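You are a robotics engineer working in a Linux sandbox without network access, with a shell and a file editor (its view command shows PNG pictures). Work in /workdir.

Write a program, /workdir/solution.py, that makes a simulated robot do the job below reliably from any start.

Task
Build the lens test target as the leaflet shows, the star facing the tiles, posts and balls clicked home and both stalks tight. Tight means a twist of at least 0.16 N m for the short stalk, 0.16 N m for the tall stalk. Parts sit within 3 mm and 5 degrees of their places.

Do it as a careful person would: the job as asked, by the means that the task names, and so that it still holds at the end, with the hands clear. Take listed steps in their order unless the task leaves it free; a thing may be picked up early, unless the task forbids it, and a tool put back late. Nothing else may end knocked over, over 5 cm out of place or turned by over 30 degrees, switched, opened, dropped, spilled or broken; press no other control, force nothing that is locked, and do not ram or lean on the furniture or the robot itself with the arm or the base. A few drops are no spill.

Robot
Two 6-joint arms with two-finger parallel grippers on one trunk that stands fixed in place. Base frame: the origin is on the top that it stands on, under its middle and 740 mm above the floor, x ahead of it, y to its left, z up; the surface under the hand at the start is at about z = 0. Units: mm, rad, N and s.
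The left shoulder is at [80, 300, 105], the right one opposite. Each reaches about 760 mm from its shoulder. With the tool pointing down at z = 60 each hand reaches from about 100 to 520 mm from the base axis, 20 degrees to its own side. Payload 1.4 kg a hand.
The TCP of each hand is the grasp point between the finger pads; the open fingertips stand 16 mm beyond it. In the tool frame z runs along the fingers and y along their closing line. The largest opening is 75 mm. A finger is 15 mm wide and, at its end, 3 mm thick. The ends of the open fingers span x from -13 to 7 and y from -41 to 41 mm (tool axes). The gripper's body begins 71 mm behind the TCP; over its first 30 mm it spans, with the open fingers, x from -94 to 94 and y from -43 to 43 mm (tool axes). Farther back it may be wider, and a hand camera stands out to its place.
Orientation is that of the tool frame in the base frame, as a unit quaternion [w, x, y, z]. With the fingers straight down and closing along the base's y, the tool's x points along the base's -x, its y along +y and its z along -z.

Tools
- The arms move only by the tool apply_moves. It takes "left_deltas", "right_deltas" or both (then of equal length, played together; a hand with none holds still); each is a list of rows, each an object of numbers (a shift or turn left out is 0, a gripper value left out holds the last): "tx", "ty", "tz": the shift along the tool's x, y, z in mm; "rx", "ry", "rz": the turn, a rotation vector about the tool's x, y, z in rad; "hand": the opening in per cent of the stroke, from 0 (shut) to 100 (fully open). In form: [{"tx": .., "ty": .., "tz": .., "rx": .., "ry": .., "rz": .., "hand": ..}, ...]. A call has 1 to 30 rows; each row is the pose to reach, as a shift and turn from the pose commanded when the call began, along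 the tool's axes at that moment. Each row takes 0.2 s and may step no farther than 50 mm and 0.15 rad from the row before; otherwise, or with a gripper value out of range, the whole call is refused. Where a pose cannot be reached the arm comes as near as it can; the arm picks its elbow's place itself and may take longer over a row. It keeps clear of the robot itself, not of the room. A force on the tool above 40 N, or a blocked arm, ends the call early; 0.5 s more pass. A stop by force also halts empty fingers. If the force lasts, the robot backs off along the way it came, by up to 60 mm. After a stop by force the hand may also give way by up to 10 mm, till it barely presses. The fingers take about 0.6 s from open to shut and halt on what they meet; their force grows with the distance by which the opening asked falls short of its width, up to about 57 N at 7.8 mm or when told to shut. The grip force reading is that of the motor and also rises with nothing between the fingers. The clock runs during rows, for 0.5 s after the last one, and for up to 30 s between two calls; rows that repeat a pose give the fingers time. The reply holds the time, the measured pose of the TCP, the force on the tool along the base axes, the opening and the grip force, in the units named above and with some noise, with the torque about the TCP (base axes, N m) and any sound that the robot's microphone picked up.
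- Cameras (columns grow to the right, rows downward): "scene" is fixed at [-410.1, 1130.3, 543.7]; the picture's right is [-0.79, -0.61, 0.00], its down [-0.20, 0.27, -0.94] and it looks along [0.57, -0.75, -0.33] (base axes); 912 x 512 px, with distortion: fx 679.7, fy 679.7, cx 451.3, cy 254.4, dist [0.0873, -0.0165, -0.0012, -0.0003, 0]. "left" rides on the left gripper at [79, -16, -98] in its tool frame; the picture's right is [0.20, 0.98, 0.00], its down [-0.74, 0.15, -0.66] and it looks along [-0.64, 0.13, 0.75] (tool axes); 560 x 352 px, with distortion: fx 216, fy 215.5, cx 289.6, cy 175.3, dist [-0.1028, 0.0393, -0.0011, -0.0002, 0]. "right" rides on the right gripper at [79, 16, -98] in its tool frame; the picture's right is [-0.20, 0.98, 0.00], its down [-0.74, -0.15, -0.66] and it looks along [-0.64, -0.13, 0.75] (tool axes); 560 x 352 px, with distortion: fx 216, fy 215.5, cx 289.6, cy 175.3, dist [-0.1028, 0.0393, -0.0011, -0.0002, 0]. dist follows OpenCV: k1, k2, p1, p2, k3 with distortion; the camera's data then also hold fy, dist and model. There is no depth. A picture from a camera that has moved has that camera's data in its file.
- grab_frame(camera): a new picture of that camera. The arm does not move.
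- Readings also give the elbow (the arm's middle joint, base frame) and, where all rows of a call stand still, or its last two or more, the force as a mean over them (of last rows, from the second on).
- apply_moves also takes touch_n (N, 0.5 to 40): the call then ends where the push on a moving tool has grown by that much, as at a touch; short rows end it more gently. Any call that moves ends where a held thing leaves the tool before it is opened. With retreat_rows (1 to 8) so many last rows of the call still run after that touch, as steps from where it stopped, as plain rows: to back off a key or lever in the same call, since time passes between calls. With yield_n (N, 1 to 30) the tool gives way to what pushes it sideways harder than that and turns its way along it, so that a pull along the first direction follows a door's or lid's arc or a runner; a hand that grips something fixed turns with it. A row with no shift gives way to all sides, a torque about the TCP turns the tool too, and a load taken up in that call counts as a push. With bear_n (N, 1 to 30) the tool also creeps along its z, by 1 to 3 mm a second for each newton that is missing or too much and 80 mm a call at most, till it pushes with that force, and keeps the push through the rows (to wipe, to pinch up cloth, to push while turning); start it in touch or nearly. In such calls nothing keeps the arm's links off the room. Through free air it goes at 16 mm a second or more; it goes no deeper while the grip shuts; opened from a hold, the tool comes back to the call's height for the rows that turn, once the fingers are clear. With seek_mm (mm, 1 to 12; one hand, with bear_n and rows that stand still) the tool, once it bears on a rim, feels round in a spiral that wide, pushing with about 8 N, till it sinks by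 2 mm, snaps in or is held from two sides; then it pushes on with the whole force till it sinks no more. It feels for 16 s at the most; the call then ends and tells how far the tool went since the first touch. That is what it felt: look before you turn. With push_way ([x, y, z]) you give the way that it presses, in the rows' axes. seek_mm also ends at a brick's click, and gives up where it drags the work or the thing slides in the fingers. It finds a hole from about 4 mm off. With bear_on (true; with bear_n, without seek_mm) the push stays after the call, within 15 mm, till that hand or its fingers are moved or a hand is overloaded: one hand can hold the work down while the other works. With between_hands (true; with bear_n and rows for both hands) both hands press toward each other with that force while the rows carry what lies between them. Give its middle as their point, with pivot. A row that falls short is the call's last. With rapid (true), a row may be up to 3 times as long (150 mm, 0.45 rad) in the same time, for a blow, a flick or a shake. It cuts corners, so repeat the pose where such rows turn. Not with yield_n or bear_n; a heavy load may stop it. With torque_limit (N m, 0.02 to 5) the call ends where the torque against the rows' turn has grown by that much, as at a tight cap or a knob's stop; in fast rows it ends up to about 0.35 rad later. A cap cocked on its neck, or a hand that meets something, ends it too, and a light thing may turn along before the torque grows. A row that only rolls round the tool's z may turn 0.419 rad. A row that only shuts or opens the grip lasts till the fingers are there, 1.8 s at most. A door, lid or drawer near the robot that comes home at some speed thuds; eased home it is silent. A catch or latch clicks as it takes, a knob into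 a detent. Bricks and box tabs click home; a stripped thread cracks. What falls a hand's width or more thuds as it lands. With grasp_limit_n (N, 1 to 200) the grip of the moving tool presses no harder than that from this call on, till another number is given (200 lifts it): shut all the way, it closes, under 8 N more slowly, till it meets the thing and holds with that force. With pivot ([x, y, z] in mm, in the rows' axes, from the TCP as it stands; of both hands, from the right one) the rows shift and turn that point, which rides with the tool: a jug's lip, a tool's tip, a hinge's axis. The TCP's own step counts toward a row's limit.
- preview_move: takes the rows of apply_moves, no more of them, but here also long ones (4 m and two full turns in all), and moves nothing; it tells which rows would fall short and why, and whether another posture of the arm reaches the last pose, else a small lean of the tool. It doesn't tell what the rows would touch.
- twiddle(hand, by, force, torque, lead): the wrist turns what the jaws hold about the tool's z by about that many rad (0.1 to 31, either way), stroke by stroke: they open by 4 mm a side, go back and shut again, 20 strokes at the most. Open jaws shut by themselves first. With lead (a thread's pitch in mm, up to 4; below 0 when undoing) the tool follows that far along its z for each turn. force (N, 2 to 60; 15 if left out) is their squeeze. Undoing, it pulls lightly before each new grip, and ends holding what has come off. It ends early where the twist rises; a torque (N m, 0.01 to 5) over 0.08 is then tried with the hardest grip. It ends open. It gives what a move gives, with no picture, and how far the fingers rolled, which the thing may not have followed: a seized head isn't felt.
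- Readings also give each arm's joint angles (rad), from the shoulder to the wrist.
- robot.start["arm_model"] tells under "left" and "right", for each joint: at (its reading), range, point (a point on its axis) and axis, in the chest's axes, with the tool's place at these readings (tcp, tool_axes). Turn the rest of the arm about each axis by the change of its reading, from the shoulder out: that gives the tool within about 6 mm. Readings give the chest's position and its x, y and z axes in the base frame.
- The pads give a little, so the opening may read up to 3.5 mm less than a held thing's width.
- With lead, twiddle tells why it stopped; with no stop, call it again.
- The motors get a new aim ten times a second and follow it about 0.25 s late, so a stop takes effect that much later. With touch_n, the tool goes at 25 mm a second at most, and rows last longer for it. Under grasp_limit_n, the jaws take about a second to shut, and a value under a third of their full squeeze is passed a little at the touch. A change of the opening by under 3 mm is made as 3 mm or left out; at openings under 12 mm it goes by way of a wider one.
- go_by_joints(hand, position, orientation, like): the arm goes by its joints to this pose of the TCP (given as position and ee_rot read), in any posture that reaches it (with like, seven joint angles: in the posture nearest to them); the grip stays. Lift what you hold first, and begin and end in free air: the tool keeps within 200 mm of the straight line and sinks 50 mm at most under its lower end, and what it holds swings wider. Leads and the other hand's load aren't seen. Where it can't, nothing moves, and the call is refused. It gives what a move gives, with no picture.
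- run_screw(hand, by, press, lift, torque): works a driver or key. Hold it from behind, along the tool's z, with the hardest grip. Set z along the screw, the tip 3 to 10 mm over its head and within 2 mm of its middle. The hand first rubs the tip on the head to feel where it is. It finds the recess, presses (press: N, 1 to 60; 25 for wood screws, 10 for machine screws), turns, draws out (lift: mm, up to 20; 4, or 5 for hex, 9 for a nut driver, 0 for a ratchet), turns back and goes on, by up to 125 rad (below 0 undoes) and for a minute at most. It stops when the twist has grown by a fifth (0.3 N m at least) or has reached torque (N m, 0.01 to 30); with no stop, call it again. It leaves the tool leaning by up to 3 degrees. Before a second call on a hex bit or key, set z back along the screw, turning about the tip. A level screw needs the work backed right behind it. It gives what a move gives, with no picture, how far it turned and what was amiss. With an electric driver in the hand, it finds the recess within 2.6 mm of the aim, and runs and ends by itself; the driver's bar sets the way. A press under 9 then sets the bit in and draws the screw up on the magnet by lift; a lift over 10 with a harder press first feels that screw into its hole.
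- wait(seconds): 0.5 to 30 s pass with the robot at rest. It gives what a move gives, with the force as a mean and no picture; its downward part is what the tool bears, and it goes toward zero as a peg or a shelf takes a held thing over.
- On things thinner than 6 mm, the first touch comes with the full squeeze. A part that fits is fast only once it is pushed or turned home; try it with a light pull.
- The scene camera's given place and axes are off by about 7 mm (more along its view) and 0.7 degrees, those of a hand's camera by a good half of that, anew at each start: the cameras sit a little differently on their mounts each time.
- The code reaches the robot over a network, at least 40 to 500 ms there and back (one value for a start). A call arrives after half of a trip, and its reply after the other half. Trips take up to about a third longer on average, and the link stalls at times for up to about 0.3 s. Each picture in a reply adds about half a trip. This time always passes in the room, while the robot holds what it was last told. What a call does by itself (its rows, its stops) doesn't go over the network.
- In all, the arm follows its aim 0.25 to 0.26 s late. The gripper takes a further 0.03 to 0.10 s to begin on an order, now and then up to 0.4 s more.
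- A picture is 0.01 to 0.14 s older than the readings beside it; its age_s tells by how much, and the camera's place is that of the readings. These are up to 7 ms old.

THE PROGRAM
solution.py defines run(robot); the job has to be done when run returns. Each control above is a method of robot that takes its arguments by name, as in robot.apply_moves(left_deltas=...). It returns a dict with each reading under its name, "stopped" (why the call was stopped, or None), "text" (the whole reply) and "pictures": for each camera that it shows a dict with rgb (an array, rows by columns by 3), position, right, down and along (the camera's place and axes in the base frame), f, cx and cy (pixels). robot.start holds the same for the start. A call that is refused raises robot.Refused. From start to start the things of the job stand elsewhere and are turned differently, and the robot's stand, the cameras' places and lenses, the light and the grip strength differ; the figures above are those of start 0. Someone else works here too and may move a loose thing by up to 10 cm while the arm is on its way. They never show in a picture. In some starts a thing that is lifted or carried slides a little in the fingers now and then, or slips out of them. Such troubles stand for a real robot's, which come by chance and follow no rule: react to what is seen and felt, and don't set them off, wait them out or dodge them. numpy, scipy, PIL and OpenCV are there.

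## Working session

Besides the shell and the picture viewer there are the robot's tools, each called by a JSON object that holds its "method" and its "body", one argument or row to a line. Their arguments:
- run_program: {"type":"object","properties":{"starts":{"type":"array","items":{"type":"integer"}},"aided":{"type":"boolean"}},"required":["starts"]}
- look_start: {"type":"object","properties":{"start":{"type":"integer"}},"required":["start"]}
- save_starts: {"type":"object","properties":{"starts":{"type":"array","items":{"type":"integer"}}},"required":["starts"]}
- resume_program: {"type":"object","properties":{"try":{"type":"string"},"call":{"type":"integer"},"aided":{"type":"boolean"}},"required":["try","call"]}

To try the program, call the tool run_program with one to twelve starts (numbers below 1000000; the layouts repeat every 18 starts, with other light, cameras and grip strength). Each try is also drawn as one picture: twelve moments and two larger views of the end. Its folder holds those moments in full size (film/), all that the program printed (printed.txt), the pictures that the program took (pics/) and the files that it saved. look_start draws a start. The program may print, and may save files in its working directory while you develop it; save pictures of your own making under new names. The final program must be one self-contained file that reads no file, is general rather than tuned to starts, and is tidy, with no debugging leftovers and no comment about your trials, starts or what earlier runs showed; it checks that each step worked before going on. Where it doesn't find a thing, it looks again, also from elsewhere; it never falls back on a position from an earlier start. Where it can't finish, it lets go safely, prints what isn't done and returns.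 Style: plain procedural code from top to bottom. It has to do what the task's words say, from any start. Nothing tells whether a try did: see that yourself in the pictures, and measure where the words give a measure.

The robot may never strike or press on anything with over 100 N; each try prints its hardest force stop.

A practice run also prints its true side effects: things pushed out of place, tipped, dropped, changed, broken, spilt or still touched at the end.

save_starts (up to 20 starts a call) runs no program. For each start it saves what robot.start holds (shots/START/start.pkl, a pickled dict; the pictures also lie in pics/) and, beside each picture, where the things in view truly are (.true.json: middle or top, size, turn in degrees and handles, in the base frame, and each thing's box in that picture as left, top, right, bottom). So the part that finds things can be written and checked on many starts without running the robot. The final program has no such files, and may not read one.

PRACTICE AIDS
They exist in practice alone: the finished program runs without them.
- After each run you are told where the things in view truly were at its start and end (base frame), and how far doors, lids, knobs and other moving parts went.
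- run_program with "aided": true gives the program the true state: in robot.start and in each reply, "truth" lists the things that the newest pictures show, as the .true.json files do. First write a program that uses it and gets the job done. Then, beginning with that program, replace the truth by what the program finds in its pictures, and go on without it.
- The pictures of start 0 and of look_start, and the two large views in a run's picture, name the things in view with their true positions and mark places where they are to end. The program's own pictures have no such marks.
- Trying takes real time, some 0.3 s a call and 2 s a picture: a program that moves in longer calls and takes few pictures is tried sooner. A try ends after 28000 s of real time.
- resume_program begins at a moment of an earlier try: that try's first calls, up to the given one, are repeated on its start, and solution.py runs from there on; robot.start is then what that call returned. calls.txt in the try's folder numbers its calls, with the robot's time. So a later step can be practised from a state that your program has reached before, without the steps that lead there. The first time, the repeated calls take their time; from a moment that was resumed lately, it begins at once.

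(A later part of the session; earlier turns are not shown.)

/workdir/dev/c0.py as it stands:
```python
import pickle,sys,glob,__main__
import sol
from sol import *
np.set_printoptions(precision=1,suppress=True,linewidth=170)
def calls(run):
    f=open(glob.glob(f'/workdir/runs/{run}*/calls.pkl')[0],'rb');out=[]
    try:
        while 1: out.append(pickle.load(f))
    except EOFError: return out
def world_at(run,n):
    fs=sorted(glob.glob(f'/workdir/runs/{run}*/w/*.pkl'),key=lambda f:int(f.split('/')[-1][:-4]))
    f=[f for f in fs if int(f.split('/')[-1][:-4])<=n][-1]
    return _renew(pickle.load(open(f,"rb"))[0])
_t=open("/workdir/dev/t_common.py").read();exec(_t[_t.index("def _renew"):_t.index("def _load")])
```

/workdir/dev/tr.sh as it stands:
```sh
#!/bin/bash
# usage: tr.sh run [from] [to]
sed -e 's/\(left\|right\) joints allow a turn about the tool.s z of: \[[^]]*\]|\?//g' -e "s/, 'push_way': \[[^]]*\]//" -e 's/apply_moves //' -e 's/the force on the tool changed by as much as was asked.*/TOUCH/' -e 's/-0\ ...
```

View /tmp/a.png

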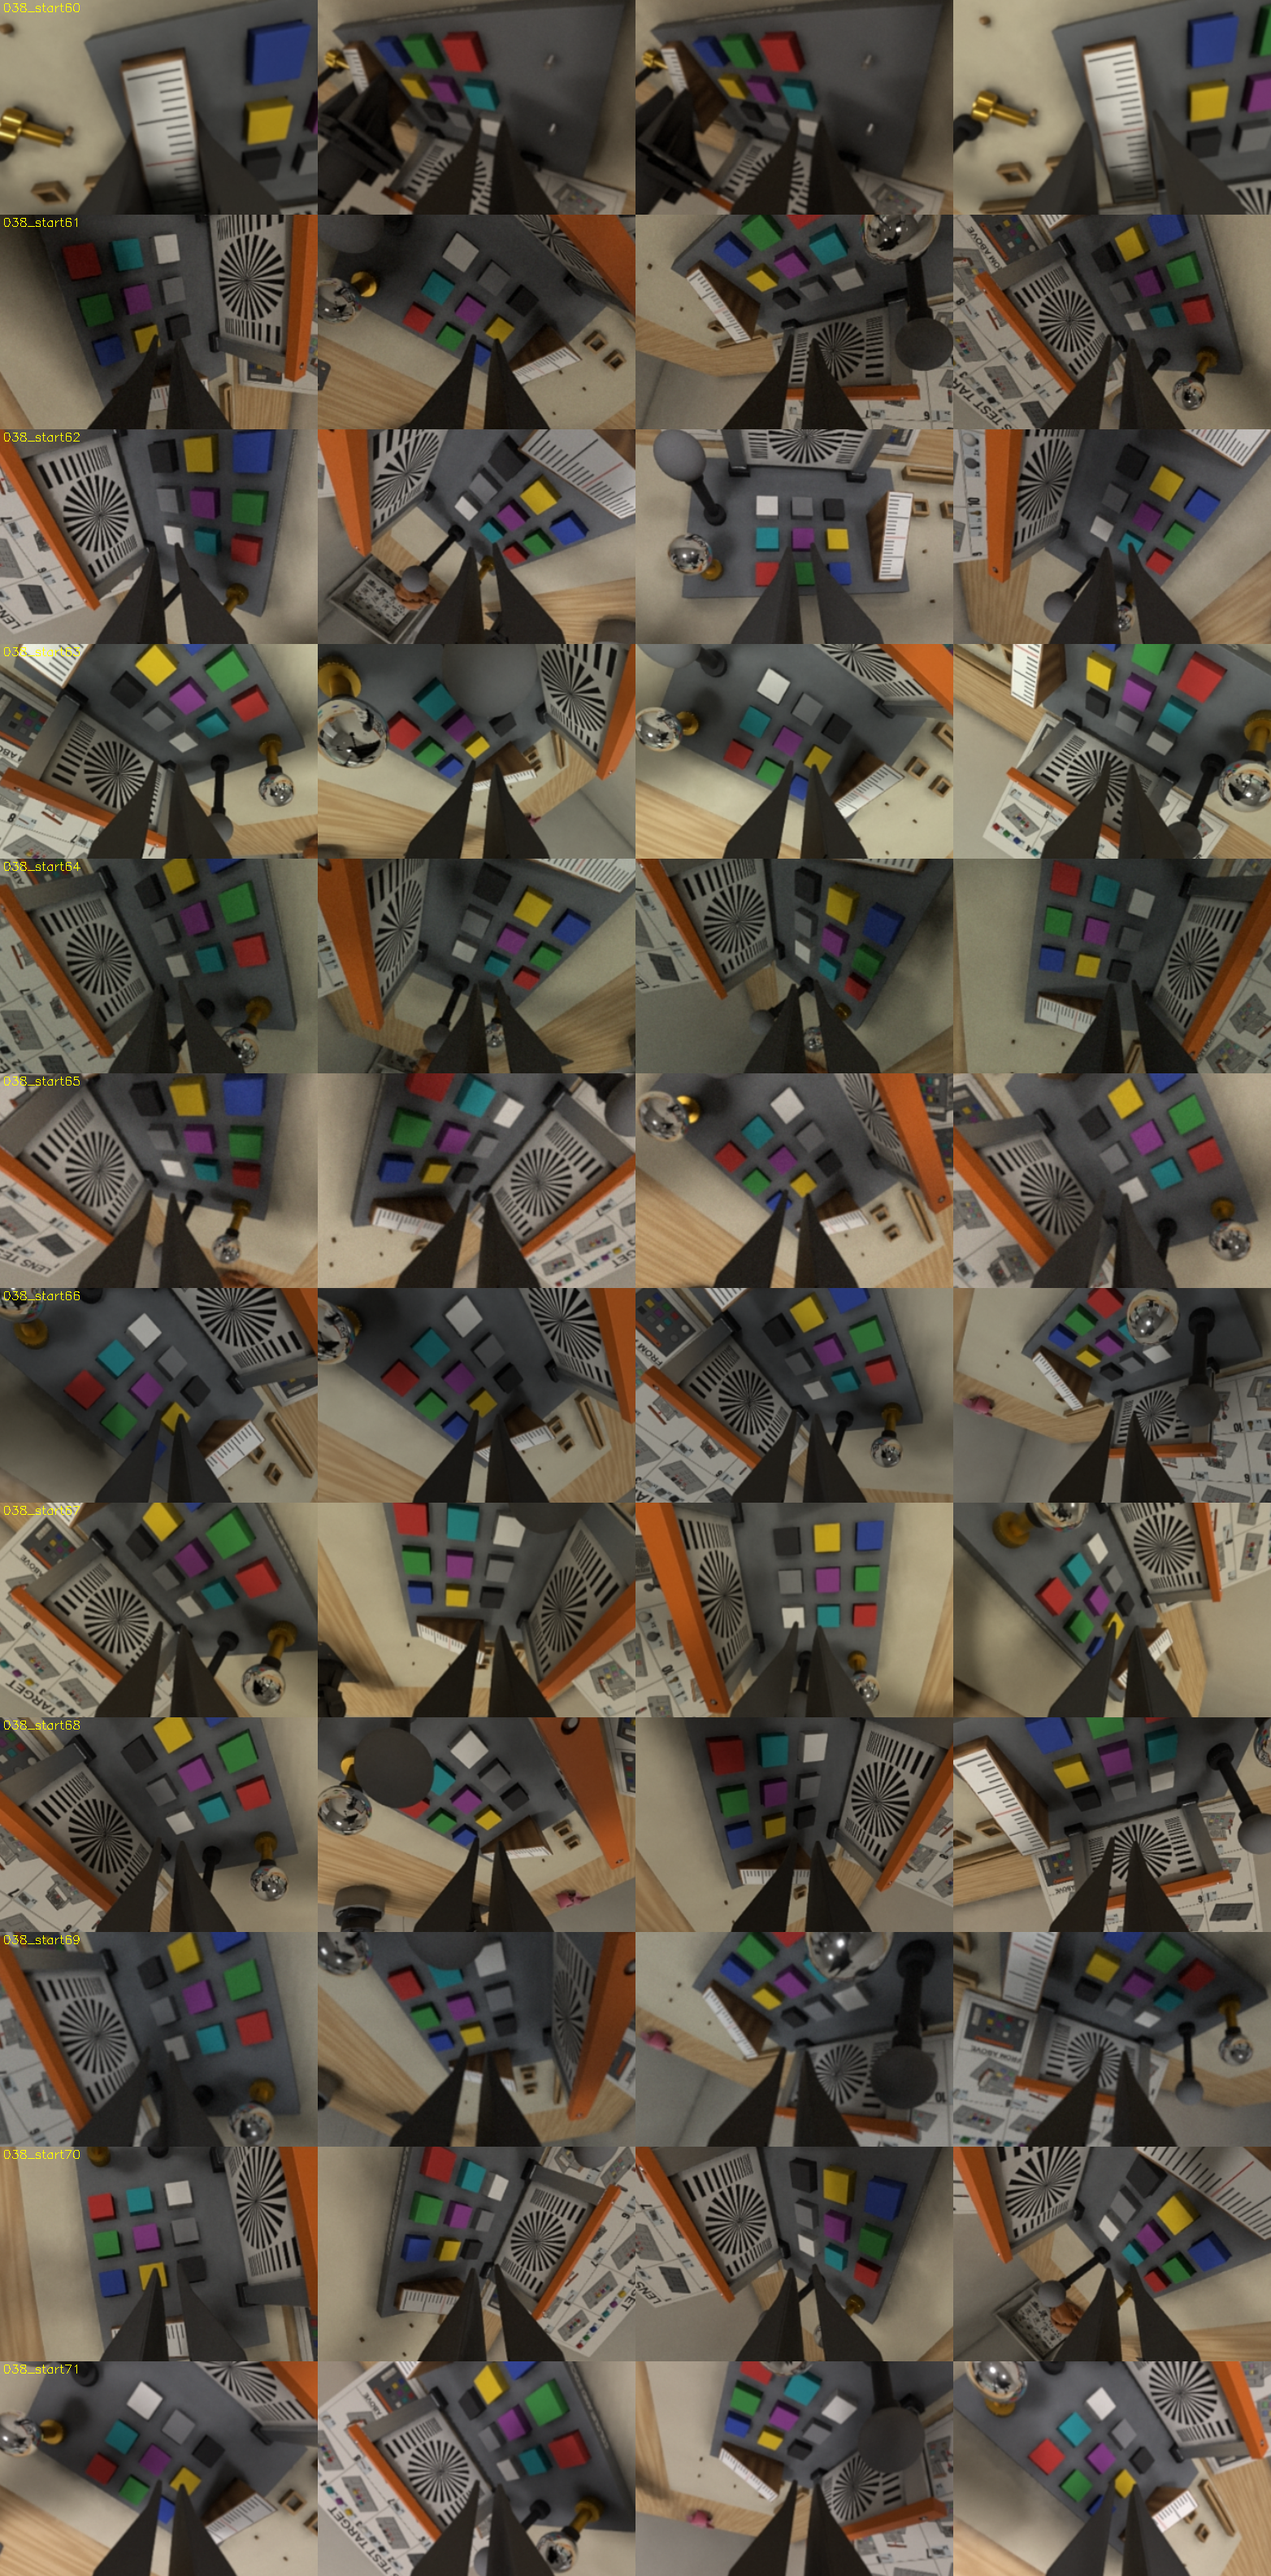

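{"method": "run_program", "body": {
  "starts": [72,73,74,75,76,77,78,79,80,81,82,83]
}}

```text
start 72: the program ran to its end; ended at 1444 s after 784 calls; force stops 0; side effects: none; picture: runs/040_start72/film.png
truly, at the start (base frame, mm): target base middle [380.0, 130.0, 24.0], turned -90.0 degrees; white tile middle [458.0, 528.0, 17.0], turned 34.0 degrees; grey tile middle [237.0, 502.0, 17.0], turned 172.0 degrees; black tile middle [396.0, 419.0, 17.0], turned 46.0 degrees; teal tile middle [342.0, 393.0, 17.0], turned -1.0 degrees; purple tile middle [479.0, 346.0, 17.0], turned 67.0 degrees; yellow tile middle [182.0, 414.0, 13.0], turned 172.0 degrees; red tile middle [507.0, 429.0, 17.0], turned -47.0 degrees; green tile middle [395.0, 366.0, 17.0], turned 35.0 degrees; blue tile middle [240.0, 277.0, 17.0], turned -86.0 degrees; star chart middle [482.0, -140.0, 59.0], turned -90.0 degrees; orange rail middle [209.0, 82.0, 14.0], turned 92.0 degrees; focus ramp middle [387.0, -313.0, 40.0], turned -5.0 degrees; grooved post middle [420.0, -70.0, 74.0], turned -90.0 degrees; grooved post middle [420.0, -135.0, 74.0], turned -90.0 degrees; short stalk middle [344.0, -96.0, 18.0], turned -26.0 degrees
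truly, at the end (base frame, mm): target base middle [380.0, 130.0, 24.0], turned -90.0 degrees; white tile middle [398.0, 176.0, 30.0], turned -90.0 degrees; grey tile middle [398.0, 130.0, 30.0], turned 90.0 degrees; black tile middle [398.0, 84.0, 30.0], turned -90.0 degrees; teal tile middle [352.0, 176.0, 30.0], turned 180.0 degrees; purple tile middle [353.0, 131.0, 30.0], turned -90.0 degrees; yellow tile middle [352.0, 84.0, 30.0], turned -180.0 degrees; red tile middle [306.0, 176.0, 30.0], turned -180.0 degrees; green tile middle [306.0, 130.0, 30.0], turned 1.0 degrees; blue tile middle [306.0, 84.0, 30.0], turned -90.0 degrees; star chart middle [460.0, 131.0, 93.0], turned -90.0 degrees; orange rail middle [461.0, 129.0, 152.0], turned 90.0 degrees; focus ramp middle [345.0, 16.0, 55.0], turned -90.0 degrees; grooved post middle [460.0, 215.0, 94.0], turned -90.0 degrees; grooved post middle [460.0, 45.0, 94.0], turned -90.0 degrees; short stalk middle [312.0, 243.0, 55.0], turned 8.0 degrees
The short stalk took a twist of 0.37 N m.
The tall stalk took a twist of 0.52 N m.
While working on the mirror ball: the right arm was held up (it fell short).
The lens test target is built.

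start 73: the program ran to its end; ended at 1508 s after 880 calls; force stops 0; side effects: none; picture: runs/040_start73/film.png
truly, at the start (base frame, mm): target base middle [380.0, -20.0, 24.0], turned -90.0 degrees; white tile middle [421.0, 333.0, 17.0], turned 170.0 degrees; grey tile middle [229.0, 356.0, 17.0], turned 113.0 degrees; black tile middle [525.0, 250.0, 14.0], turned 174.0 degrees; teal tile middle [261.0, 168.0, 17.0], turned -76.0 degrees; purple tile middle [486.0, 181.0, 17.0], turned 60.0 degrees; yellow tile middle [265.0, 224.0, 17.0], turned -94.0 degrees; red tile middle [354.0, 236.0, 17.0], turned -151.0 degrees; green tile middle [201.0, 152.0, 17.0], turned 133.0 degrees; blue tile middle [438.0, 406.0, 15.0], turned 47.0 degrees; star chart middle [482.0, -290.0, 59.0], turned -90.0 degrees; orange rail middle [219.0, -100.0, 14.0], turned -88.0 degrees; focus ramp middle [341.0, -393.0, 42.0], turned 104.0 degrees; grooved post middle [420.0, -220.0, 74.0], turned -90.0 degrees; grooved post middle [420.0, -284.0, 74.0], turned -89.0 degrees; short stalk middle [345.0, -220.0, 35.0], turned -90.0 degrees
truly, at the end (base frame, mm): target base middle [380.0, -20.0, 24.0], turned -90.0 degrees; white tile middle [398.0, 26.0, 30.0], turned 0.0 degrees; grey tile middle [398.0, -20.0, 30.0], turned -90.0 degrees; black tile middle [398.0, -66.0, 30.0], turned -180.0 degrees; teal tile middle [352.0, 26.0, 30.0], turned -180.0 degrees; purple tile middle [352.0, -20.0, 30.0], turned -180.0 degrees; yellow tile middle [352.0, -66.0, 30.0], turned 0.0 degrees; red tile middle [306.0, 26.0, 30.0], turned -180.0 degrees; green tile middle [306.0, -20.0, 30.0], turned 90.0 degrees; blue tile middle [306.0, -66.0, 30.0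], turned 0.0 degrees; star chart middle [460.0, -20.0, 93.0], turned -90.0 degrees; orange rail middle [460.0, -19.0, 152.0], turned -90.0 degrees; focus ramp middle [345.0, -134.0, 55.0], turned -90.0 degrees; grooved post middle [460.0, 65.0, 94.0], turned -89.0 degrees; grooved post middle [460.0, -105.0, 94.0], turned -90.0 degrees; mirror ball middle [312.0, 93.0, 96.0], turned -149.0 degrees
While working on the black tile: the black tile is not where it was.
While working on the black tile: the black tile is not where it was.
The short stalk took a twist of 0.32 N m.
The tall stalk took a twist of 0.53 N m.
The lens test target is built.

start 74: the program ran to its end; ended at 6598 s after 3242 calls; force stops 0; side effects: none; picture: runs/040_start74/film.png
truly, at the start (base frame, mm): target base middle [380.0, -270.0, 24.0], turned -90.0 degrees; white tile middle [331.0, -84.0, 17.0], turned -70.0 degrees; grey tile middle [225.0, 95.0, 17.0], turned -42.0 degrees; black tile middle [357.0, -12.0, 17.0], turned 107.0 degrees; teal tile middle [224.0, -78.0, 17.0], turned 163.0 degrees; purple tile middle [499.0, -56.0, 17.0], turned -105.0 degrees; yellow tile middle [243.0, 42.0, 17.0], turned 25.0 degrees; red tile middle [231.0, -133.0, 17.0], turned 154.0 degrees; green tile middle [443.0, 139.0, 17.0], turned -62.0 degrees; blue tile middle [407.0, 1.0, 17.0], turned 140.0 degrees; star chart middle [482.0, -540.0, 59.0], turned -90.0 degrees; orange rail middle [184.0, -280.0, 13.0], turned 115.0 degrees; focus ramp middle [339.0, -650.0, 42.0], turned -178.0 degrees; grooved post middle [420.0, -470.0, 74.0], turned -90.0 degrees; grooved post middle [420.0, -535.0, 74.0], turned -90.0 degrees; short stalk middle [345.0, -470.0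, 35.0], turned -90.0 degrees
truly, at the end (base frame, mm): target base middle [380.0, -270.0, 24.0], turned -90.0 degrees; star chart middle [460.0, -270.0, 93.0], turned -90.0 degrees; orange rail middle [460.0, -271.0, 152.0], turned 90.0 degrees; focus ramp middle [345.0, -384.0, 55.0], turned -90.0 degrees; grooved post middle [460.0, -185.0, 94.0], turned -89.0 degrees; mirror ball middle [52.0, -485.0, 17.0], turned 171.0 degrees; tall stalk middle [385.0, -157.0, 73.0], turned -25.0 degrees; grey ball middle [281.0, -485.0, 25.0], turned 138.0 degrees; orange t-shirt middle [334.0, 404.0, 35.0], its own corners (two of the hem, then the upper outer ends) [[394.0, 428.0, 1.0], [343.0, 381.0, 1.0], [228.0, 415.0, 1.0], [310.0, 443.0, 1.0]], the middle of its top edge [318.0, 425.0, 77.0], 17% lying open; cream work board middle [355.0, -270.0, 12.0], turned -90.0 degrees
The short stalk took a twist of 0.34 N m.
The tall stalk took a twist of 0.49 N m.
While working on the mirror ball: the mirror ball is nowhere to be seen.
While working on the mirror ball: the mirror ball is nowhere to be seen.
While working on the mirror ball: the mirror ball is nowhere to be seen.
While working on the mirror ball: the mirror ball is nowhere to be seen.
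While working on the mirror ball: the mirror ball is nowhere to be seen.
While working on the mirror ball: the mirror ball is nowhere to be seen.
While working on the mirror ball: the mirror ball is nowhere to be seen.
While working on the mirror ball: the mirror ball is nowhere to be seen.
While working on the mirror ball: the mirror ball is nowhere to be seen.
While working on the mirror ball: the mirror ball is nowhere to be seen.
While working on the mirror ball: the mirror ball is nowhere to be seen.
While working on the mirror ball: the mirror ball is nowhere to be seen.
While working on the mirror ball: the mirror ball is nowhere to be seen.
While working on the mirror ball: the mirror ball is nowhere to be seen.
Stopped: the mirror ball could not be put in.
Not done: mirror ball, grey ball.

start 75: the program ran to its end; ended at 1442 s after 836 calls; force stops 0; side effects: none; picture: runs/040_start75/film.png
truly, at the start (base frame, mm): target base middle [380.0, 130.0, 24.0], turned -90.0 degrees; white tile middle [494.0, 440.0, 17.0], turned 69.0 degrees; grey tile middle [240.0, 445.0, 17.0], turned -98.0 degrees; black tile middle [403.0, 453.0, 17.0], turned 167.0 degrees; teal tile middle [481.0, 514.0, 17.0], turned -101.0 degrees; purple tile middle [378.0, 337.0, 17.0], turned 79.0 degrees; yellow tile middle [127.0, 403.0, 9.0], turned -90.0 degrees; red tile middle [329.0, 335.0, 17.0], turned 101.0 degrees; green tile middle [274.0, 337.0, 17.0], turned 164.0 degrees; blue tile middle [414.0, 514.0, 17.0], turned -116.0 degrees; star chart middle [482.0, -140.0, 59.0], turned -90.0 degrees; orange rail middle [179.0, 152.0, 12.0], turned -60.0 degrees; focus ramp middle [350.0, -277.0, 42.0], turned 69.0 degrees; grooved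 post middle [420.0, -70.0, 74.0], turned -90.0 degrees; grooved post middle [420.0, -135.0, 74.0], turned -90.0 degrees; short stalk middle [345.0, -70.0, 35.0], turned -90.0 degrees
truly, at the end (base frame, mm): target base middle [380.0, 130.0, 24.0], turned -90.0 degrees; white tile middle [399.0, 176.0, 30.0], turned 0.0 degrees; grey tile middle [399.0, 130.0, 30.0], turned 90.0 degrees; black tile middle [399.0, 84.0, 30.0], turned 0.0 degrees; teal tile middle [352.0, 176.0, 30.0], turned -90.0 degrees; purple tile middle [352.0, 130.0, 30.0], turned 0.0 degrees; yellow tile middle [352.0, 84.0, 30.0], turned -90.0 degrees; red tile middle [307.0, 176.0, 30.0], turned 0.0 degrees; green tile middle [306.0, 130.0, 30.0], turned 180.0 degrees; blue tile middle [306.0, 84.0, 30.0], turned -90.0 degrees; star chart middle [460.0, 131.0, 93.0], turned -90.0 degrees; orange rail middle [460.0, 129.0, 152.0], turned 90.0 degrees; focus ramp middle [345.0, 16.0, 55.0], turned -90.0 degrees; grooved post middle [460.0, 215.0, 94.0], turned -90.0 degrees; grooved post middle [460.0, 45.0, 94.0], turned -89.0 degrees; short stalk middle [312.0, 243.0, 55.0], turned -35.0 degrees
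While working on the purple tile: the purple tile is not where it was.
The short stalk took a twist of 0.38 N m.
The tall stalk took a twist of 0.33 N m.
While working on the grey ball: the grey ball is not where it was.
The lens test target is built.

start 76: the program ran to its end; ended at 1751 s after 811 calls; force stops 0; side effects: none; picture: runs/040_start76/film.png
truly, at the start (base frame, mm): target base middle [380.0, -20.0, 24.0], turned -90.0 degrees; white tile middle [473.0, 329.0, 17.0], turned 73.0 degrees; grey tile middle [244.0, 323.0, 17.0], turned 18.0 degrees; black tile middle [381.0, 389.0, 17.0], turned -51.0 degrees; teal tile middle [298.0, 182.0, 17.0], turned 48.0 degrees; purple tile middle [451.0, 180.0, 17.0], turned -73.0 degrees; yellow tile middle [179.0, 296.0, 13.0], turned 132.0 degrees; red tile middle [526.0, 243.0, 14.0], turned 36.0 degrees; green tile middle [401.0, 312.0, 17.0], turned 48.0 degrees; blue tile middle [387.0, 217.0, 17.0], turned -107.0 degrees; star chart middle [482.0, -290.0, 59.0], turned -90.0 degrees; orange rail middle [124.0, 23.0, 6.0], turned -87.0 degrees; focus ramp middle [335.0, -365.0, 42.0], turned -90.0 degrees; grooved post middle [420.0, -220.0, 74.0], turned -90.0 degrees; grooved post middle [420.0, -284.0, 74.0], turned -89.0 degrees; short stalk middle [345.0, -220.0, 35.0], turned -90.0 degrees
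truly, at the end (base frame, mm): target base middle [380.0, -20.0, 24.0], turned -90.0 degrees; white tile middle [397.0, 26.0, 30.0], turned -90.0 degrees; grey tile middle [398.0, -19.0, 30.0], turned 0.0 degrees; black tile middle [398.0, -65.0, 30.0], turned -90.0 degrees; teal tile middle [351.0, 26.0, 30.0], turned -90.0 degrees; purple tile middle [352.0, -20.0, 30.0], turned 0.0 degrees; yellow tile middle [352.0, -66.0, 30.0], turned -90.0 degrees; red tile middle [306.0, 26.0, 30.0], turned 0.0 degrees; green tile middle [305.0, -20.0, 30.0], turned 90.0 degrees; blue tile middle [306.0, -66.0, 30.0], turned 0.0 degrees; star chart middle [460.0, -19.0, 93.0], turned -90.0 degrees; orange rail middle [460.0, -19.0, 152.0], turned -90.0 degrees; focus ramp middle [345.0, -134.0, 55.0], turned -90.0 degrees; grooved post middle [460.0, 65.0, 94.0], turned -90.0 degrees; grooved post middle [460.0, -105.0, 94.0], turned -89.0 degrees; short stalk middle [312.0, 93.0, 55.0], turned -157.0 degrees
The short stalk took a twist of 0.33 N m.
The tall stalk took a twist of 0.33 N m.
While working on the grey ball: the grey ball is not where it was.
The lens test target is built.

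start 77: the program ran to its end; ended at 1426 s after 825 calls; force stops 0; side effects: none; picture: runs/040_start77/film.png
truly, at the start (base frame, mm): target base middle [380.0, 30.0, 24.0], turned -90.0 degrees; white tile middle [505.0, 424.0, 17.0], turned -108.0 degrees; grey tile middle [223.0, 254.0, 17.0], turned -27.0 degrees; teal tile middle [513.0, 369.0, 17.0], turned 149.0 degrees; purple tile middle [443.0, 213.0, 17.0], turned -59.0 degrees; yellow tile middle [290.0, 255.0, 17.0], turned 170.0 degrees; red tile middle [363.0, 416.0, 17.0], turned 8.0 degrees; green tile middle [506.0, 288.0, 17.0], turned -105.0 degrees; blue tile middle [361.0, 329.0, 17.0], turned -133.0 degrees; star chart middle [482.0, -240.0, 59.0], turned -90.0 degrees; orange rail middle [200.0, 9.0, 14.0], turned -123.0 degrees; focus ramp middle [343.0, -325.0, 42.0], turned 88.0 degrees; grooved post middle [420.0, -170.0, 74.0], turned -90.0 degrees; grooved post middle [420.0, -235.0, 74.0], turned -90.0 degrees; short stalk middle [345.0, -170.0, 35.0], turned -90.0 degrees; mirror ball middle [275.0, -183.0, 25.0], turned 77.0 degrees
truly, at the end (base frame, mm): target base middle [380.0, 30.0, 24.0], turned -90.0 degrees; white tile middle [398.0, 76.0, 30.0], turned 89.0 degrees; grey tile middle [398.0, 30.0, 30.0], turned 0.0 degrees; black tile middle [398.0, -16.0, 30.0], turned -180.0 degrees; teal tile middle [352.0, 77.0, 30.0], turned 90.0 degrees; purple tile middle [352.0, 30.0, 30.0], turned -90.0 degrees; yellow tile middle [352.0, -16.0, 30.0], turned -90.0 degrees; red tile middle [306.0, 76.0, 30.0], turned 0.0 degrees; green tile middle [306.0, 30.0, 30.0], turned -180.0 degrees; blue tile middle [306.0, -16.0, 30.0], turned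 -180.0 degrees; star chart middle [460.0, 31.0, 93.0], turned -90.0 degrees; orange rail middle [460.0, 31.0, 152.0], turned -90.0 degrees; focus ramp middle [345.0, -84.0, 55.0], turned -90.0 degrees; grooved post middle [460.0, 115.0, 94.0], turned -89.0 degrees; grooved post middle [460.0, -55.0, 94.0], turned -89.0 degrees; short stalk middle [312.0, 143.0, 55.0], turned -1.0 degrees
The short stalk took a twist of 0.33 N m.
The tall stalk took a twist of 0.40 N m.
The lens test target is built.

start 78: the program ran to its end; ended at 1438 s after 838 calls; force stops 0; side effects: none; picture: runs/040_start78/film.png
truly, at the start (base frame, mm): target base middle [380.0, 30.0, 24.0], turned -90.0 degrees; white tile middle [364.0, 223.0, 17.0], turned -95.0 degrees; grey tile middle [252.0, 386.0, 17.0], turned -82.0 degrees; black tile middle [394.0, 370.0, 17.0], turned -167.0 degrees; teal tile middle [240.0, 240.0, 17.0], turned -98.0 degrees; purple tile middle [457.0, 217.0, 17.0], turned -83.0 degrees; red tile middle [444.0, 368.0, 17.0], turned -47.0 degrees; green tile middle [481.0, 304.0, 17.0], turned -10.0 degrees; blue tile middle [499.0, 416.0, 17.0], turned -23.0 degrees; star chart middle [482.0, -240.0, 59.0], turned -90.0 degrees; orange rail middle [172.0, -29.0, 11.0], turned 101.0 degrees; focus ramp middle [361.0, -395.0, 42.0], turned 133.0 degrees; grooved post middle [420.0, -170.0, 74.0], turned -90.0 degrees; grooved post middle [420.0, -235.0, 74.0], turned -90.0 degrees; short stalk middle [339.0, -192.0, 18.0], turned -31.0 degrees; mirror ball middle [168.0, -177.0, 17.0], turned 111.0 degrees
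truly, at the end (base frame, mm): target base middle [380.0, 30.0, 24.0], turned -90.0 degrees; white tile middle [399.0, 76.0, 30.0], turned -180.0 degrees; grey tile middle [398.0, 30.0, 30.0], turned 180.0 degrees; black tile middle [398.0, -16.0, 30.0], turned 90.0 degrees; teal tile middle [352.0, 76.0, 30.0], turned 90.0 degrees; purple tile middle [353.0, 30.0, 30.0], turned -90.0 degrees; yellow tile middle [353.0, -16.0, 30.0], turned -89.0 degrees; red tile middle [307.0, 76.0, 30.0], turned -90.0 degrees; green tile middle [307.0, 30.0, 30.0], turned -90.0 degrees; blue tile middle [307.0, -16.0, 30.0], turned 0.0 degrees; star chart middle [460.0, 29.0, 93.0], turned -90.0 degrees; orange rail middle [461.0, 30.0, 152.0], turned 90.0 degrees; focus ramp middle [345.0, -84.0, 55.0], turned -90.0 degrees; grooved post middle [460.0, 115.0, 94.0], turned -89.0 degrees; grooved post middle [460.0, -55.0, 94.0], turned -90.0 degrees; short stalk middle [312.0, 143.0, 55.0], turned -56.0 degrees
While working on the short stalk: the short stalk is not where it was.
The short stalk took a twist of 0.33 N m.
The tall stalk took a twist of 0.34 N m.
The lens test target is built.

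start 79: the program ran to its end; ended at 2986 s after 1565 calls; force stops 0; side effects: none; picture: runs/040_start79/film.png
truly, at the start (base frame, mm): target base middle [330.0, 80.0, 24.0], turned -90.0 degrees; grey tile middle [270.0, 480.0, 17.0], turned 96.0 degrees; black tile middle [436.0, 349.0, 17.0], turned 162.0 degrees; teal tile middle [246.0, 265.0, 17.0], turned -151.0 degrees; purple tile middle [375.0, 285.0, 17.0], turned -100.0 degrees; yellow tile middle [204.0, 397.0, 17.0], turned 23.0 degrees; red tile middle [331.0, 442.0, 17.0], turned 179.0 degrees; green tile middle [344.0, 378.0, 17.0], turned 27.0 degrees; blue tile middle [300.0, 285.0, 17.0], turned -79.0 degrees; star chart middle [432.0, -190.0, 59.0], turned -90.0 degrees; orange rail middle [151.0, 69.0, 14.0], turned 126.0 degrees; focus ramp middle [266.0, -301.0, 42.0], turned -80.0 degrees; grooved post middle [370.0, -120.0, 74.0], turned -90.0 degrees; grooved post middle [370.0, -185.0, 74.0], turned -90.0 degrees; short stalk middle [267.0, -123.0, 18.0], turned 135.0 degrees; mirror ball middle [21.0, -131.0, 17.0], turned 163.0 degrees
truly, at the end (base frame, mm): target base middle [332.0, 81.0, 24.0], turned -91.0 degrees; white tile middle [350.0, 127.0, 30.0], turned 89.0 degrees; grey tile middle [350.0, 81.0, 30.0], turned -1.0 degrees; black tile middle [349.0, 34.0, 30.0], turned -1.0 degrees; teal tile middle [304.0, 127.0, 30.0], turned 179.0 degrees; purple tile middle [303.0, 81.0, 30.0], turned 89.0 degrees; yellow tile middle [303.0, 35.0, 30.0], turned 89.0 degrees; red tile middle [258.0, 128.0, 30.0], turned -1.0 degrees; green tile middle [257.0, 82.0, 30.0], turned 0.0 degrees; blue tile middle [257.0, 35.0, 30.0], turned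 0.0 degrees; star chart middle [411.0, 80.0, 93.0], turned -91.0 degrees; orange rail middle [412.0, 81.0, 152.0], turned 89.0 degrees; focus ramp middle [296.0, -33.0, 55.0], turned -91.0 degrees; grooved post middle [413.0, 165.0, 94.0], turned -91.0 degrees; grooved post middle [411.0, -5.0, 94.0], turned -91.0 degrees; short stalk middle [265.0, 195.0, 55.0], turned 2.0 degrees
While working on the black tile: the black tile is not where it was.
The short stalk took a twist of 0.52 N m.
The tall stalk took a twist of 0.57 N m.
While working on the mirror ball: the mirror ball does not sit in its place.
While working on the mirror ball: the mirror ball is not where it was.
While working on the mirror ball: the mirror ball is nowhere to be seen.
While working on the mirror ball: the mirror ball is nowhere to be seen.
While working on the mirror ball: the mirror ball is nowhere to be seen.
While working on the mirror ball: the fingers did not get the mirror ball.
While working on the mirror ball: the left arm does not reach there.
While working on the mirror ball: the mirror ball is not where it was.
The lens test target is built.

start 80: the program ran to its end; ended at 1469 s after 887 calls; force stops 0; side effects: none; picture: runs/040_start80/film.png
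truly, at the start (base frame, mm): target base middle [330.0, -20.0, 24.0], turned -90.0 degrees; white tile middle [373.0, 383.0, 17.0], turned -55.0 degrees; grey tile middle [175.0, 256.0, 17.0], turned -117.0 degrees; black tile middle [474.0, 227.0, 14.0], turned -62.0 degrees; teal tile middle [381.0, 323.0, 17.0], turned -163.0 degrees; purple tile middle [393.0, 178.0, 17.0], turned 19.0 degrees; yellow tile middle [133.0, 304.0, 13.0], turned 98.0 degrees; red tile middle [286.0, 196.0, 17.0], turned 133.0 degrees; green tile middle [310.0, 377.0, 17.0], turned -118.0 degrees; blue tile middle [218.0, 165.0, 17.0], turned 122.0 degrees; star chart middle [432.0, -290.0, 59.0], turned -90.0 degrees; orange rail middle [132.0, -5.0, 13.0], turned 51.0 degrees; focus ramp middle [288.0, -420.0, 42.0], turned -143.0 degrees; grooved post middle [370.0, -220.0, 74.0], turned -90.0 degrees; grooved post middle [370.0, -285.0, 74.0], turned -90.0 degrees; short stalk middle [295.0, -220.0, 35.0], turned -90.0 degrees
truly, at the end (base frame, mm): target base middle [330.0, -20.0, 24.0], turned -90.0 degrees; white tile middle [348.0, 26.0, 30.0], turned 180.0 degrees; grey tile middle [348.0, -21.0, 30.0], turned 90.0 degrees; black tile middle [348.0, -66.0, 30.0], turned -90.0 degrees; teal tile middle [302.0, 26.0, 30.0], turned 180.0 degrees; purple tile middle [302.0, -20.0, 30.0], turned 1.0 degrees; yellow tile middle [302.0, -67.0, 30.0], turned -180.0 degrees; red tile middle [256.0, 26.0, 30.0], turned 90.0 degrees; green tile middle [256.0, -21.0, 30.0], turned 90.0 degrees; blue tile middle [256.0, -66.0, 30.0], turned -180.0 degrees; star chart middle [410.0, -19.0, 93.0], turned -90.0 degrees; orange rail middle [410.0, -19.0, 152.0], turned 90.0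 degrees; focus ramp middle [295.0, -134.0, 55.0], turned -90.0 degrees; grooved post middle [410.0, 65.0, 94.0], turned -90.0 degrees; grooved post middle [410.0, -105.0, 94.0], turned -90.0 degrees; short stalk middle [262.0, 93.0, 55.0], turned 50.0 degrees
The short stalk took a twist of 0.61 N m.
The tall stalk took a twist of 0.50 N m.
While working on the grey ball: the grey ball is not where it was.
The lens test target is built.

start 81: the program ran to its end; ended at 1735 s after 816 calls; force stops 0; side effects: none; picture: runs/040_start81/film.png
truly, at the start (base frame, mm): target base middle [380.0, 30.0, 24.0], turned -90.0 degrees; white tile middle [422.0, 401.0, 17.0], turned 79.0 degrees; grey tile middle [263.0, 281.0, 17.0], turned -18.0 degrees; black tile middle [244.0, 186.0, 17.0], turned -158.0 degrees; teal tile middle [275.0, 235.0, 17.0], turned -86.0 degrees; purple tile middle [469.0, 240.0, 17.0], turned -108.0 degrees; yellow tile middle [185.0, 328.0, 14.0], turned -136.0 degrees; red tile middle [381.0, 355.0, 17.0], turned -180.0 degrees; green tile middle [383.0, 462.0, 14.0], turned 167.0 degrees; blue tile middle [352.0, 256.0, 17.0], turned -82.0 degrees; star chart middle [482.0, -240.0, 59.0], turned -90.0 degrees; orange rail middle [124.0, 64.0, 6.0], turned 91.0 degrees; focus ramp middle [321.0, -333.0, 42.0], turned -163.0 degrees; grooved post middle [420.0, -170.0, 74.0], turned -90.0 degrees; grooved post middle [420.0, -235.0, 74.0], turned -90.0 degrees; short stalk middle [345.0, -170.0, 35.0], turned -90.0 degrees
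truly, at the end (base frame, mm): target base middle [380.0, 30.0, 24.0], turned -90.0 degrees; white tile middle [399.0, 76.0, 30.0], turned -90.0 degrees; grey tile middle [398.0, 30.0, 30.0], turned 180.0 degrees; black tile middle [399.0, -16.0, 30.0], turned -180.0 degrees; teal tile middle [352.0, 76.0, 30.0], turned 179.0 degrees; purple tile middle [353.0, 30.0, 30.0], turned -90.0 degrees; yellow tile middle [352.0, -16.0, 30.0], turned 90.0 degrees; red tile middle [306.0, 76.0, 30.0], turned 90.0 degrees; green tile middle [306.0, 30.0, 30.0], turned 91.0 degrees; blue tile middle [307.0, -16.0, 30.0], turned -90.0 degrees; star chart middle [460.0, 29.0, 93.0], turned -90.0 degrees; orange rail middle [460.0, 30.0, 152.0], turned 90.0 degrees; focus ramp middle [345.0, -84.0, 55.0], turned -90.0 degrees; grooved post middle [460.0, 115.0, 94.0], turned -90.0 degrees; grooved post middle [460.0, -55.0, 94.0], turned -89.0 degrees; short stalk middle [312.0, 143.0, 55.0], turned 145.0 degrees
The short stalk took a twist of 0.44 N m.
The tall stalk took a twist of 0.45 N m.
The lens test target is built.

start 82: the program ran to its end; ended at 2672 s after 1374 calls; force stops 0; side effects: none; picture: runs/040_start82/film.png
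truly, at the start (base frame, mm): target base middle [380.0, -70.0, 24.0], turned -90.0 degrees; white tile middle [331.0, 130.0, 17.0], turned -67.0 degrees; grey tile middle [242.0, 269.0, 17.0], turned -178.0 degrees; black tile middle [223.0, 109.0, 17.0], turned 76.0 degrees; teal tile middle [401.0, 231.0, 17.0], turned -154.0 degrees; purple tile middle [462.0, 139.0, 17.0], turned -72.0 degrees; yellow tile middle [180.0, 171.0, 13.0], turned 161.0 degrees; red tile middle [347.0, 298.0, 17.0], turned 28.0 degrees; green tile middle [468.0, 327.0, 17.0], turned 111.0 degrees; blue tile middle [400.0, 304.0, 17.0], turned -55.0 degrees; star chart middle [482.0, -340.0, 59.0], turned -90.0 degrees; orange rail middle [165.0, -56.0, 11.0], turned -116.0 degrees; focus ramp middle [348.0, -408.0, 42.0], turned 75.0 degrees; grooved post middle [420.0, -270.0, 74.0], turned -90.0 degrees; grooved post middle [420.0, -335.0, 74.0], turned -90.0 degrees; short stalk middle [332.0, -254.0, 18.0], turned -51.0 degrees
truly, at the end (base frame, mm): target base middle [415.0, -18.0, 24.0], turned -88.0 degrees; white tile middle [431.0, 28.0, 30.0], turned -178.0 degrees; grey tile middle [433.0, -17.0, 30.0], turned -178.0 degrees; black tile middle [434.0, -63.0, 30.0], turned 2.0 degrees; teal tile middle [386.0, 27.0, 30.0], turned -178.0 degrees; purple tile middle [387.0, -19.0, 30.0], turned -87.0 degrees; yellow tile middle [388.0, -65.0, 30.0], turned 92.0 degrees; red tile middle [339.0, 25.0, 30.0], turned 2.0 degrees; green tile middle [341.0, -21.0, 30.0], turned 92.0 degrees; blue tile middle [343.0, -67.0, 30.0], turned -178.0 degrees; star chart middle [494.0, -16.0, 93.0], turned -88.0 degrees; orange rail middle [520.0, -38.0, 90.0], turned -103.0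 degrees; focus ramp middle [384.0, -133.0, 55.0], turned -88.0 degrees; grooved post middle [492.0, 70.0, 94.0], turned -87.0 degrees; grooved post middle [498.0, -100.0, 94.0], turned -87.0 degrees; short stalk middle [343.0, 92.0, 55.0], turned -22.0 degrees
The short stalk took a twist of 0.33 N m.
While working on the tall stalk: the base is not where it was.
The tall stalk took a twist of 0.27 N m.
While working on the mirror ball: the fingers did not get the mirror ball.
While working on the mirror ball: the fingers did not get the mirror ball.
While working on the mirror ball: the mirror ball is nowhere to be seen.
While working on the mirror ball: the mirror ball is nowhere to be seen.
While working on the mirror ball: the mirror ball is not where it was.
While working on the mirror ball: the mirror ball is not where it was.
While working on the mirror ball: the mirror ball is not where it was.
While working on the mirror ball: the mirror ball lies a little aside.
While working on the grey ball: the grey ball lies a little aside.
While working on the rail: no grip reaches the rail.
While working on the rail: no grip reaches the rail.
While working on the rail: no grip reaches the rail.
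While working on the rail: no grip reaches the rail.
While working on the rail: no grip reaches the rail.
While working on the rail: no grip reaches the rail.
While working on the rail: no grip reaches the rail.
While working on the rail: no grip reaches the rail.
While working on the rail: no grip reaches the rail.
While working on the rail: no grip reaches the rail.
While working on the rail: no grip reaches the rail.
While working on the rail: no grip reaches the rail.
While working on the rail: no grip reaches the rail.
While working on the rail: no grip reaches the rail.
Stopped: the rail could not be put in.
Not done: rail.

start 83: the program ran to its end; ended at 1570 s after 916 calls; force stops 0; side effects: none; picture: runs/040_start83/film.png
truly, at the start (base frame, mm): target base middle [380.0, 130.0, 24.0], turned -90.0 degrees; white tile middle [442.0, 462.0, 17.0], turned 87.0 degrees; grey tile middle [265.0, 516.0, 17.0], turned -72.0 degrees; black tile middle [465.0, 537.0, 17.0], turned -89.0 degrees; teal tile middle [364.0, 428.0, 17.0], turned 29.0 degrees; purple tile middle [413.0, 325.0, 17.0], turned -72.0 degrees; yellow tile middle [206.0, 516.0, 17.0], turned 22.0 degrees; red tile middle [357.0, 539.0, 17.0], turned -153.0 degrees; green tile middle [507.0, 390.0, 17.0], turned -65.0 degrees; blue tile middle [187.0, 261.0, 14.0], turned 90.0 degrees; star chart middle [482.0, -140.0, 59.0], turned -90.0 degrees; orange rail middle [106.0, 78.0, 6.0], turned -83.0 degrees; focus ramp middle [310.0, -228.0, 42.0], turned -89.0 degrees; grooved post middle [420.0, -70.0, 74.0], turned -90.0 degrees; grooved post middle [420.0, -135.0, 74.0], turned -90.0 degrees; short stalk middle [334.0, -111.0, 18.0], turned -113.0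 degrees
truly, at the end (base frame, mm): target base middle [380.0, 130.0, 24.0], turned -90.0 degrees; white tile middle [398.0, 176.0, 30.0], turned 0.0 degrees; grey tile middle [398.0, 130.0, 30.0], turned -180.0 degrees; black tile middle [398.0, 84.0, 30.0], turned -179.0 degrees; teal tile middle [352.0, 176.0, 30.0], turned 0.0 degrees; purple tile middle [352.0, 130.0, 30.0], turned 89.0 degrees; yellow tile middle [352.0, 84.0, 30.0], turned -90.0 degrees; red tile middle [307.0, 176.0, 30.0], turned 180.0 degrees; green tile middle [306.0, 130.0, 30.0], turned -90.0 degrees; blue tile middle [307.0, 84.0, 30.0], turned 90.0 degrees; star chart middle [460.0, 131.0, 93.0], turned -90.0 degrees; orange rail middle [460.0, 131.0, 152.0], turned 90.0 degrees; focus ramp middle [345.0, 16.0, 55.0], turned -90.0 degrees; grooved post middle [460.0, 215.0, 94.0], turned -91.0 degrees; grooved post middle [460.0, 45.0, 94.0], turned -90.0 degrees; short stalk middle [312.0, 243.0, 55.0], turned 8.0 degrees
The short stalk took a twist of 0.52 N m.
The tall stalk took a twist of 0.48 N m.
The lens test target is built.
```

```bash
cd /workdir/dev; grep -n "tall stalk" ../runs/040_start82/trace.txt | cut -c1-140 | head -20; grep -n "BASE MOVED" ../runs/040_start*/trace.txt
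```

```text
16:51 found tall stalk 0.50 [347.9 -351.4 6.2]
31:81 again tall stalk 0.50 [-0.3 0.3 -1.0 0.1 -0.0 -0.0]
500:585 == saved tall stalk
501:585 PLAN tall stalk right 9.64 spot [0.5 0.9 71.9] [-0.0 0.0 -1.0]
502:589 spot tall stalk 0.38 0.70 [-0.9 0.3 -0.4 -0.0 0.2 -0.0] <v138>
513:602 == saved tall stalk
514:602 PLAN tall stalk left 5.57 direct [0.5 -0.9 41.9] [0.0 -0.0 -1.0]
516:608 spot tall stalk 0.32 0.79 [1.6 -0.7 0.1 0.1 -0.0 -0.0] <v141>
561:707 seated tall stalk 0.67 127 free 0.67 <v148>
562:707 miss tall stalk [-0.0 0.3 0.2 0.1 0.1 -0.0]
566:712 TROUBLE tall stalk the base is not where it was
567:712 == saved tall stalk
../runs/040_start82/trace.txt:570:724 BASE MOVED [35.8 51.2 0.6 0.1 -0.2 2.0]
```

View /workdir/runs/040_start82/film.png

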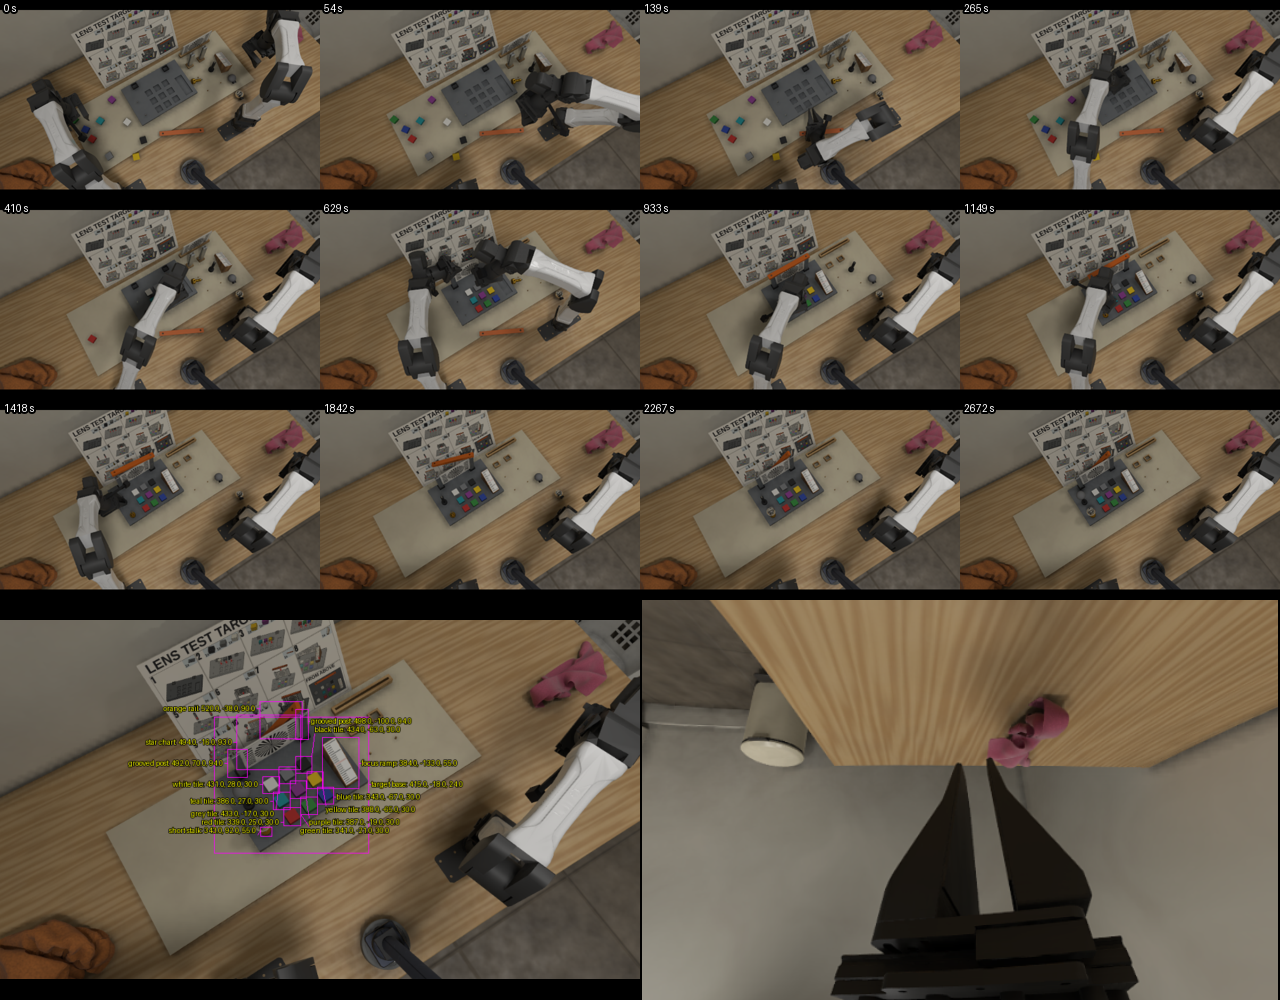

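```bash
cd /workdir/dev; W=170 ./tr.sh 040_start82 700 730 | cut -c1-170; python3 - <<'E'
from c0 import *
for n,k,kw,r in calls('040_start82'):
    if 705<=n<=713 and 'left_position' in r: print(n,k,len(kw.get('left_deltas',[])),len(kw.get('right_deltas',[])),np.array(r['left_position']),np.array(r['left_force']),np.array(r['right_force']),r['clock'],[l for l in r['text'].splitlines() if not l.startswith(('clock','left_','right_','chest'))])
E
```

```text
700    > {'torque_limit': 0.18} F [-3.8 5.8 0] w 11.50 stopped in row 11 (left hand): the torque grew by the amount asked; the commanded pose is now the measured one
700 stroke 4.00 09 stopped in row 11 (left hand): the torque grew by the amount asked; the commanded pose is now the measured one [-0.4 0.5 2.0] [-3.8 5.8 0]
704    > {'torque_limit': 0.18} F [-5.5 5.0 -0.1] w 11.50 stopped in row 4 (left hand): the torque grew by the amount asked; the commanded pose is now the measured one
704 stroke 4.22 -0.13 stopped in row 4 (left hand): the torque grew by the amount asked; the commanded pose is now the measured one [0.2 -0.5 0.4] [-5.5 5.0 -0.1]
707 base 0.77 613 [0.5 1.1 -0.3 0.1 0.1 0.2] <v147>
707 seated tall stalk 0.67 127 free 0.67 <v148>
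707 miss tall stalk [0 0.3 0.2 0.1 0.1 0]
707 approach left 1.12 [0.4 0.1 -0.9]
707 travel left 2
712 base 0.12 455 [2.4 2.4 -6.4 0.9 -0.1 1.2] <v149>
712 TROUBLE tall stalk the base is not where it was
712 == saved tall stalk
712 get clear 2
724 find base 0.49
724 BASE MOVED [35.8 51.2 0.6 0.1 -0.2 2.0]
724 approach left 1.12 [0.3 0 -0.9]
727 base 0.72 408 [0 1.5 0.1 0.1 0.2 0.2] <v150>
728   settle [-0.7 1.2 0.5] [0.3 0.2 0.1]
729    > {'touch_n': 12} F [-1.0 0.9 1.7] w 36.60 
729   settle [-1.4 1.9 -1.2] [0.0 -0.4 -0.3]
730   settle [-1.7 0.8 0.1] [0.4 -0.4 -0.5]
705 apply_moves 1 0 [387.6  44.9  74.1] [ 0.7 -0.3 -0.4] [ 0.1  0.3 -1.5] 1329.4 ["left joints allow a turn about the tool's z of: [1.222, -2.967]"]
706 apply_moves 3 0 [387.5  46.3 104. ] [-3.3  2.6 -1.4] [-0.5  0.4  1.2] 1330.7 ["left joints allow a turn about the tool's z of: [1.222, -0.175]"]
708 apply_moves 4 0 [412.9  14.   77.9] [-12.8   8.   -0.4] [-0.1 -0.6  0.3] 1334.4 ["left joints allow a turn about the tool's z of: [1.222, -0.175]"]
709 apply_moves 14 0 [397.   44.6 104.6] [ 8.7 -3.5  0.8] [-0.4  0.3  0.2] 1337.8 ["left joints allow a turn about the tool's z of: [2.618, -1.396]"]
710 apply_moves 13 0 [392.8  90.1 141.9] [ 3.7 -2.   1.3] [-0.2 -0.5 -0.2] 1341.0 ["left joints allow a turn about the tool's z of: [4.014, -0.175]"]
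711 apply_moves 4 0 [397.2  55.7  84.6] [ 2.6 -0.3  2.7] [ 0.2 -0.1 -0.6] 1342.5 ["left joints allow a turn about the tool's z of: [4.014, -0.175]"]
713 apply_moves 1 0 [399.5  66.4  95. ] [ 3.2 -2.9 -3.6] [ 0.5 -0.2 -0.6] 1345.8 ["left joints allow a turn about the tool's z of: [4.014, -0.175]"]
```

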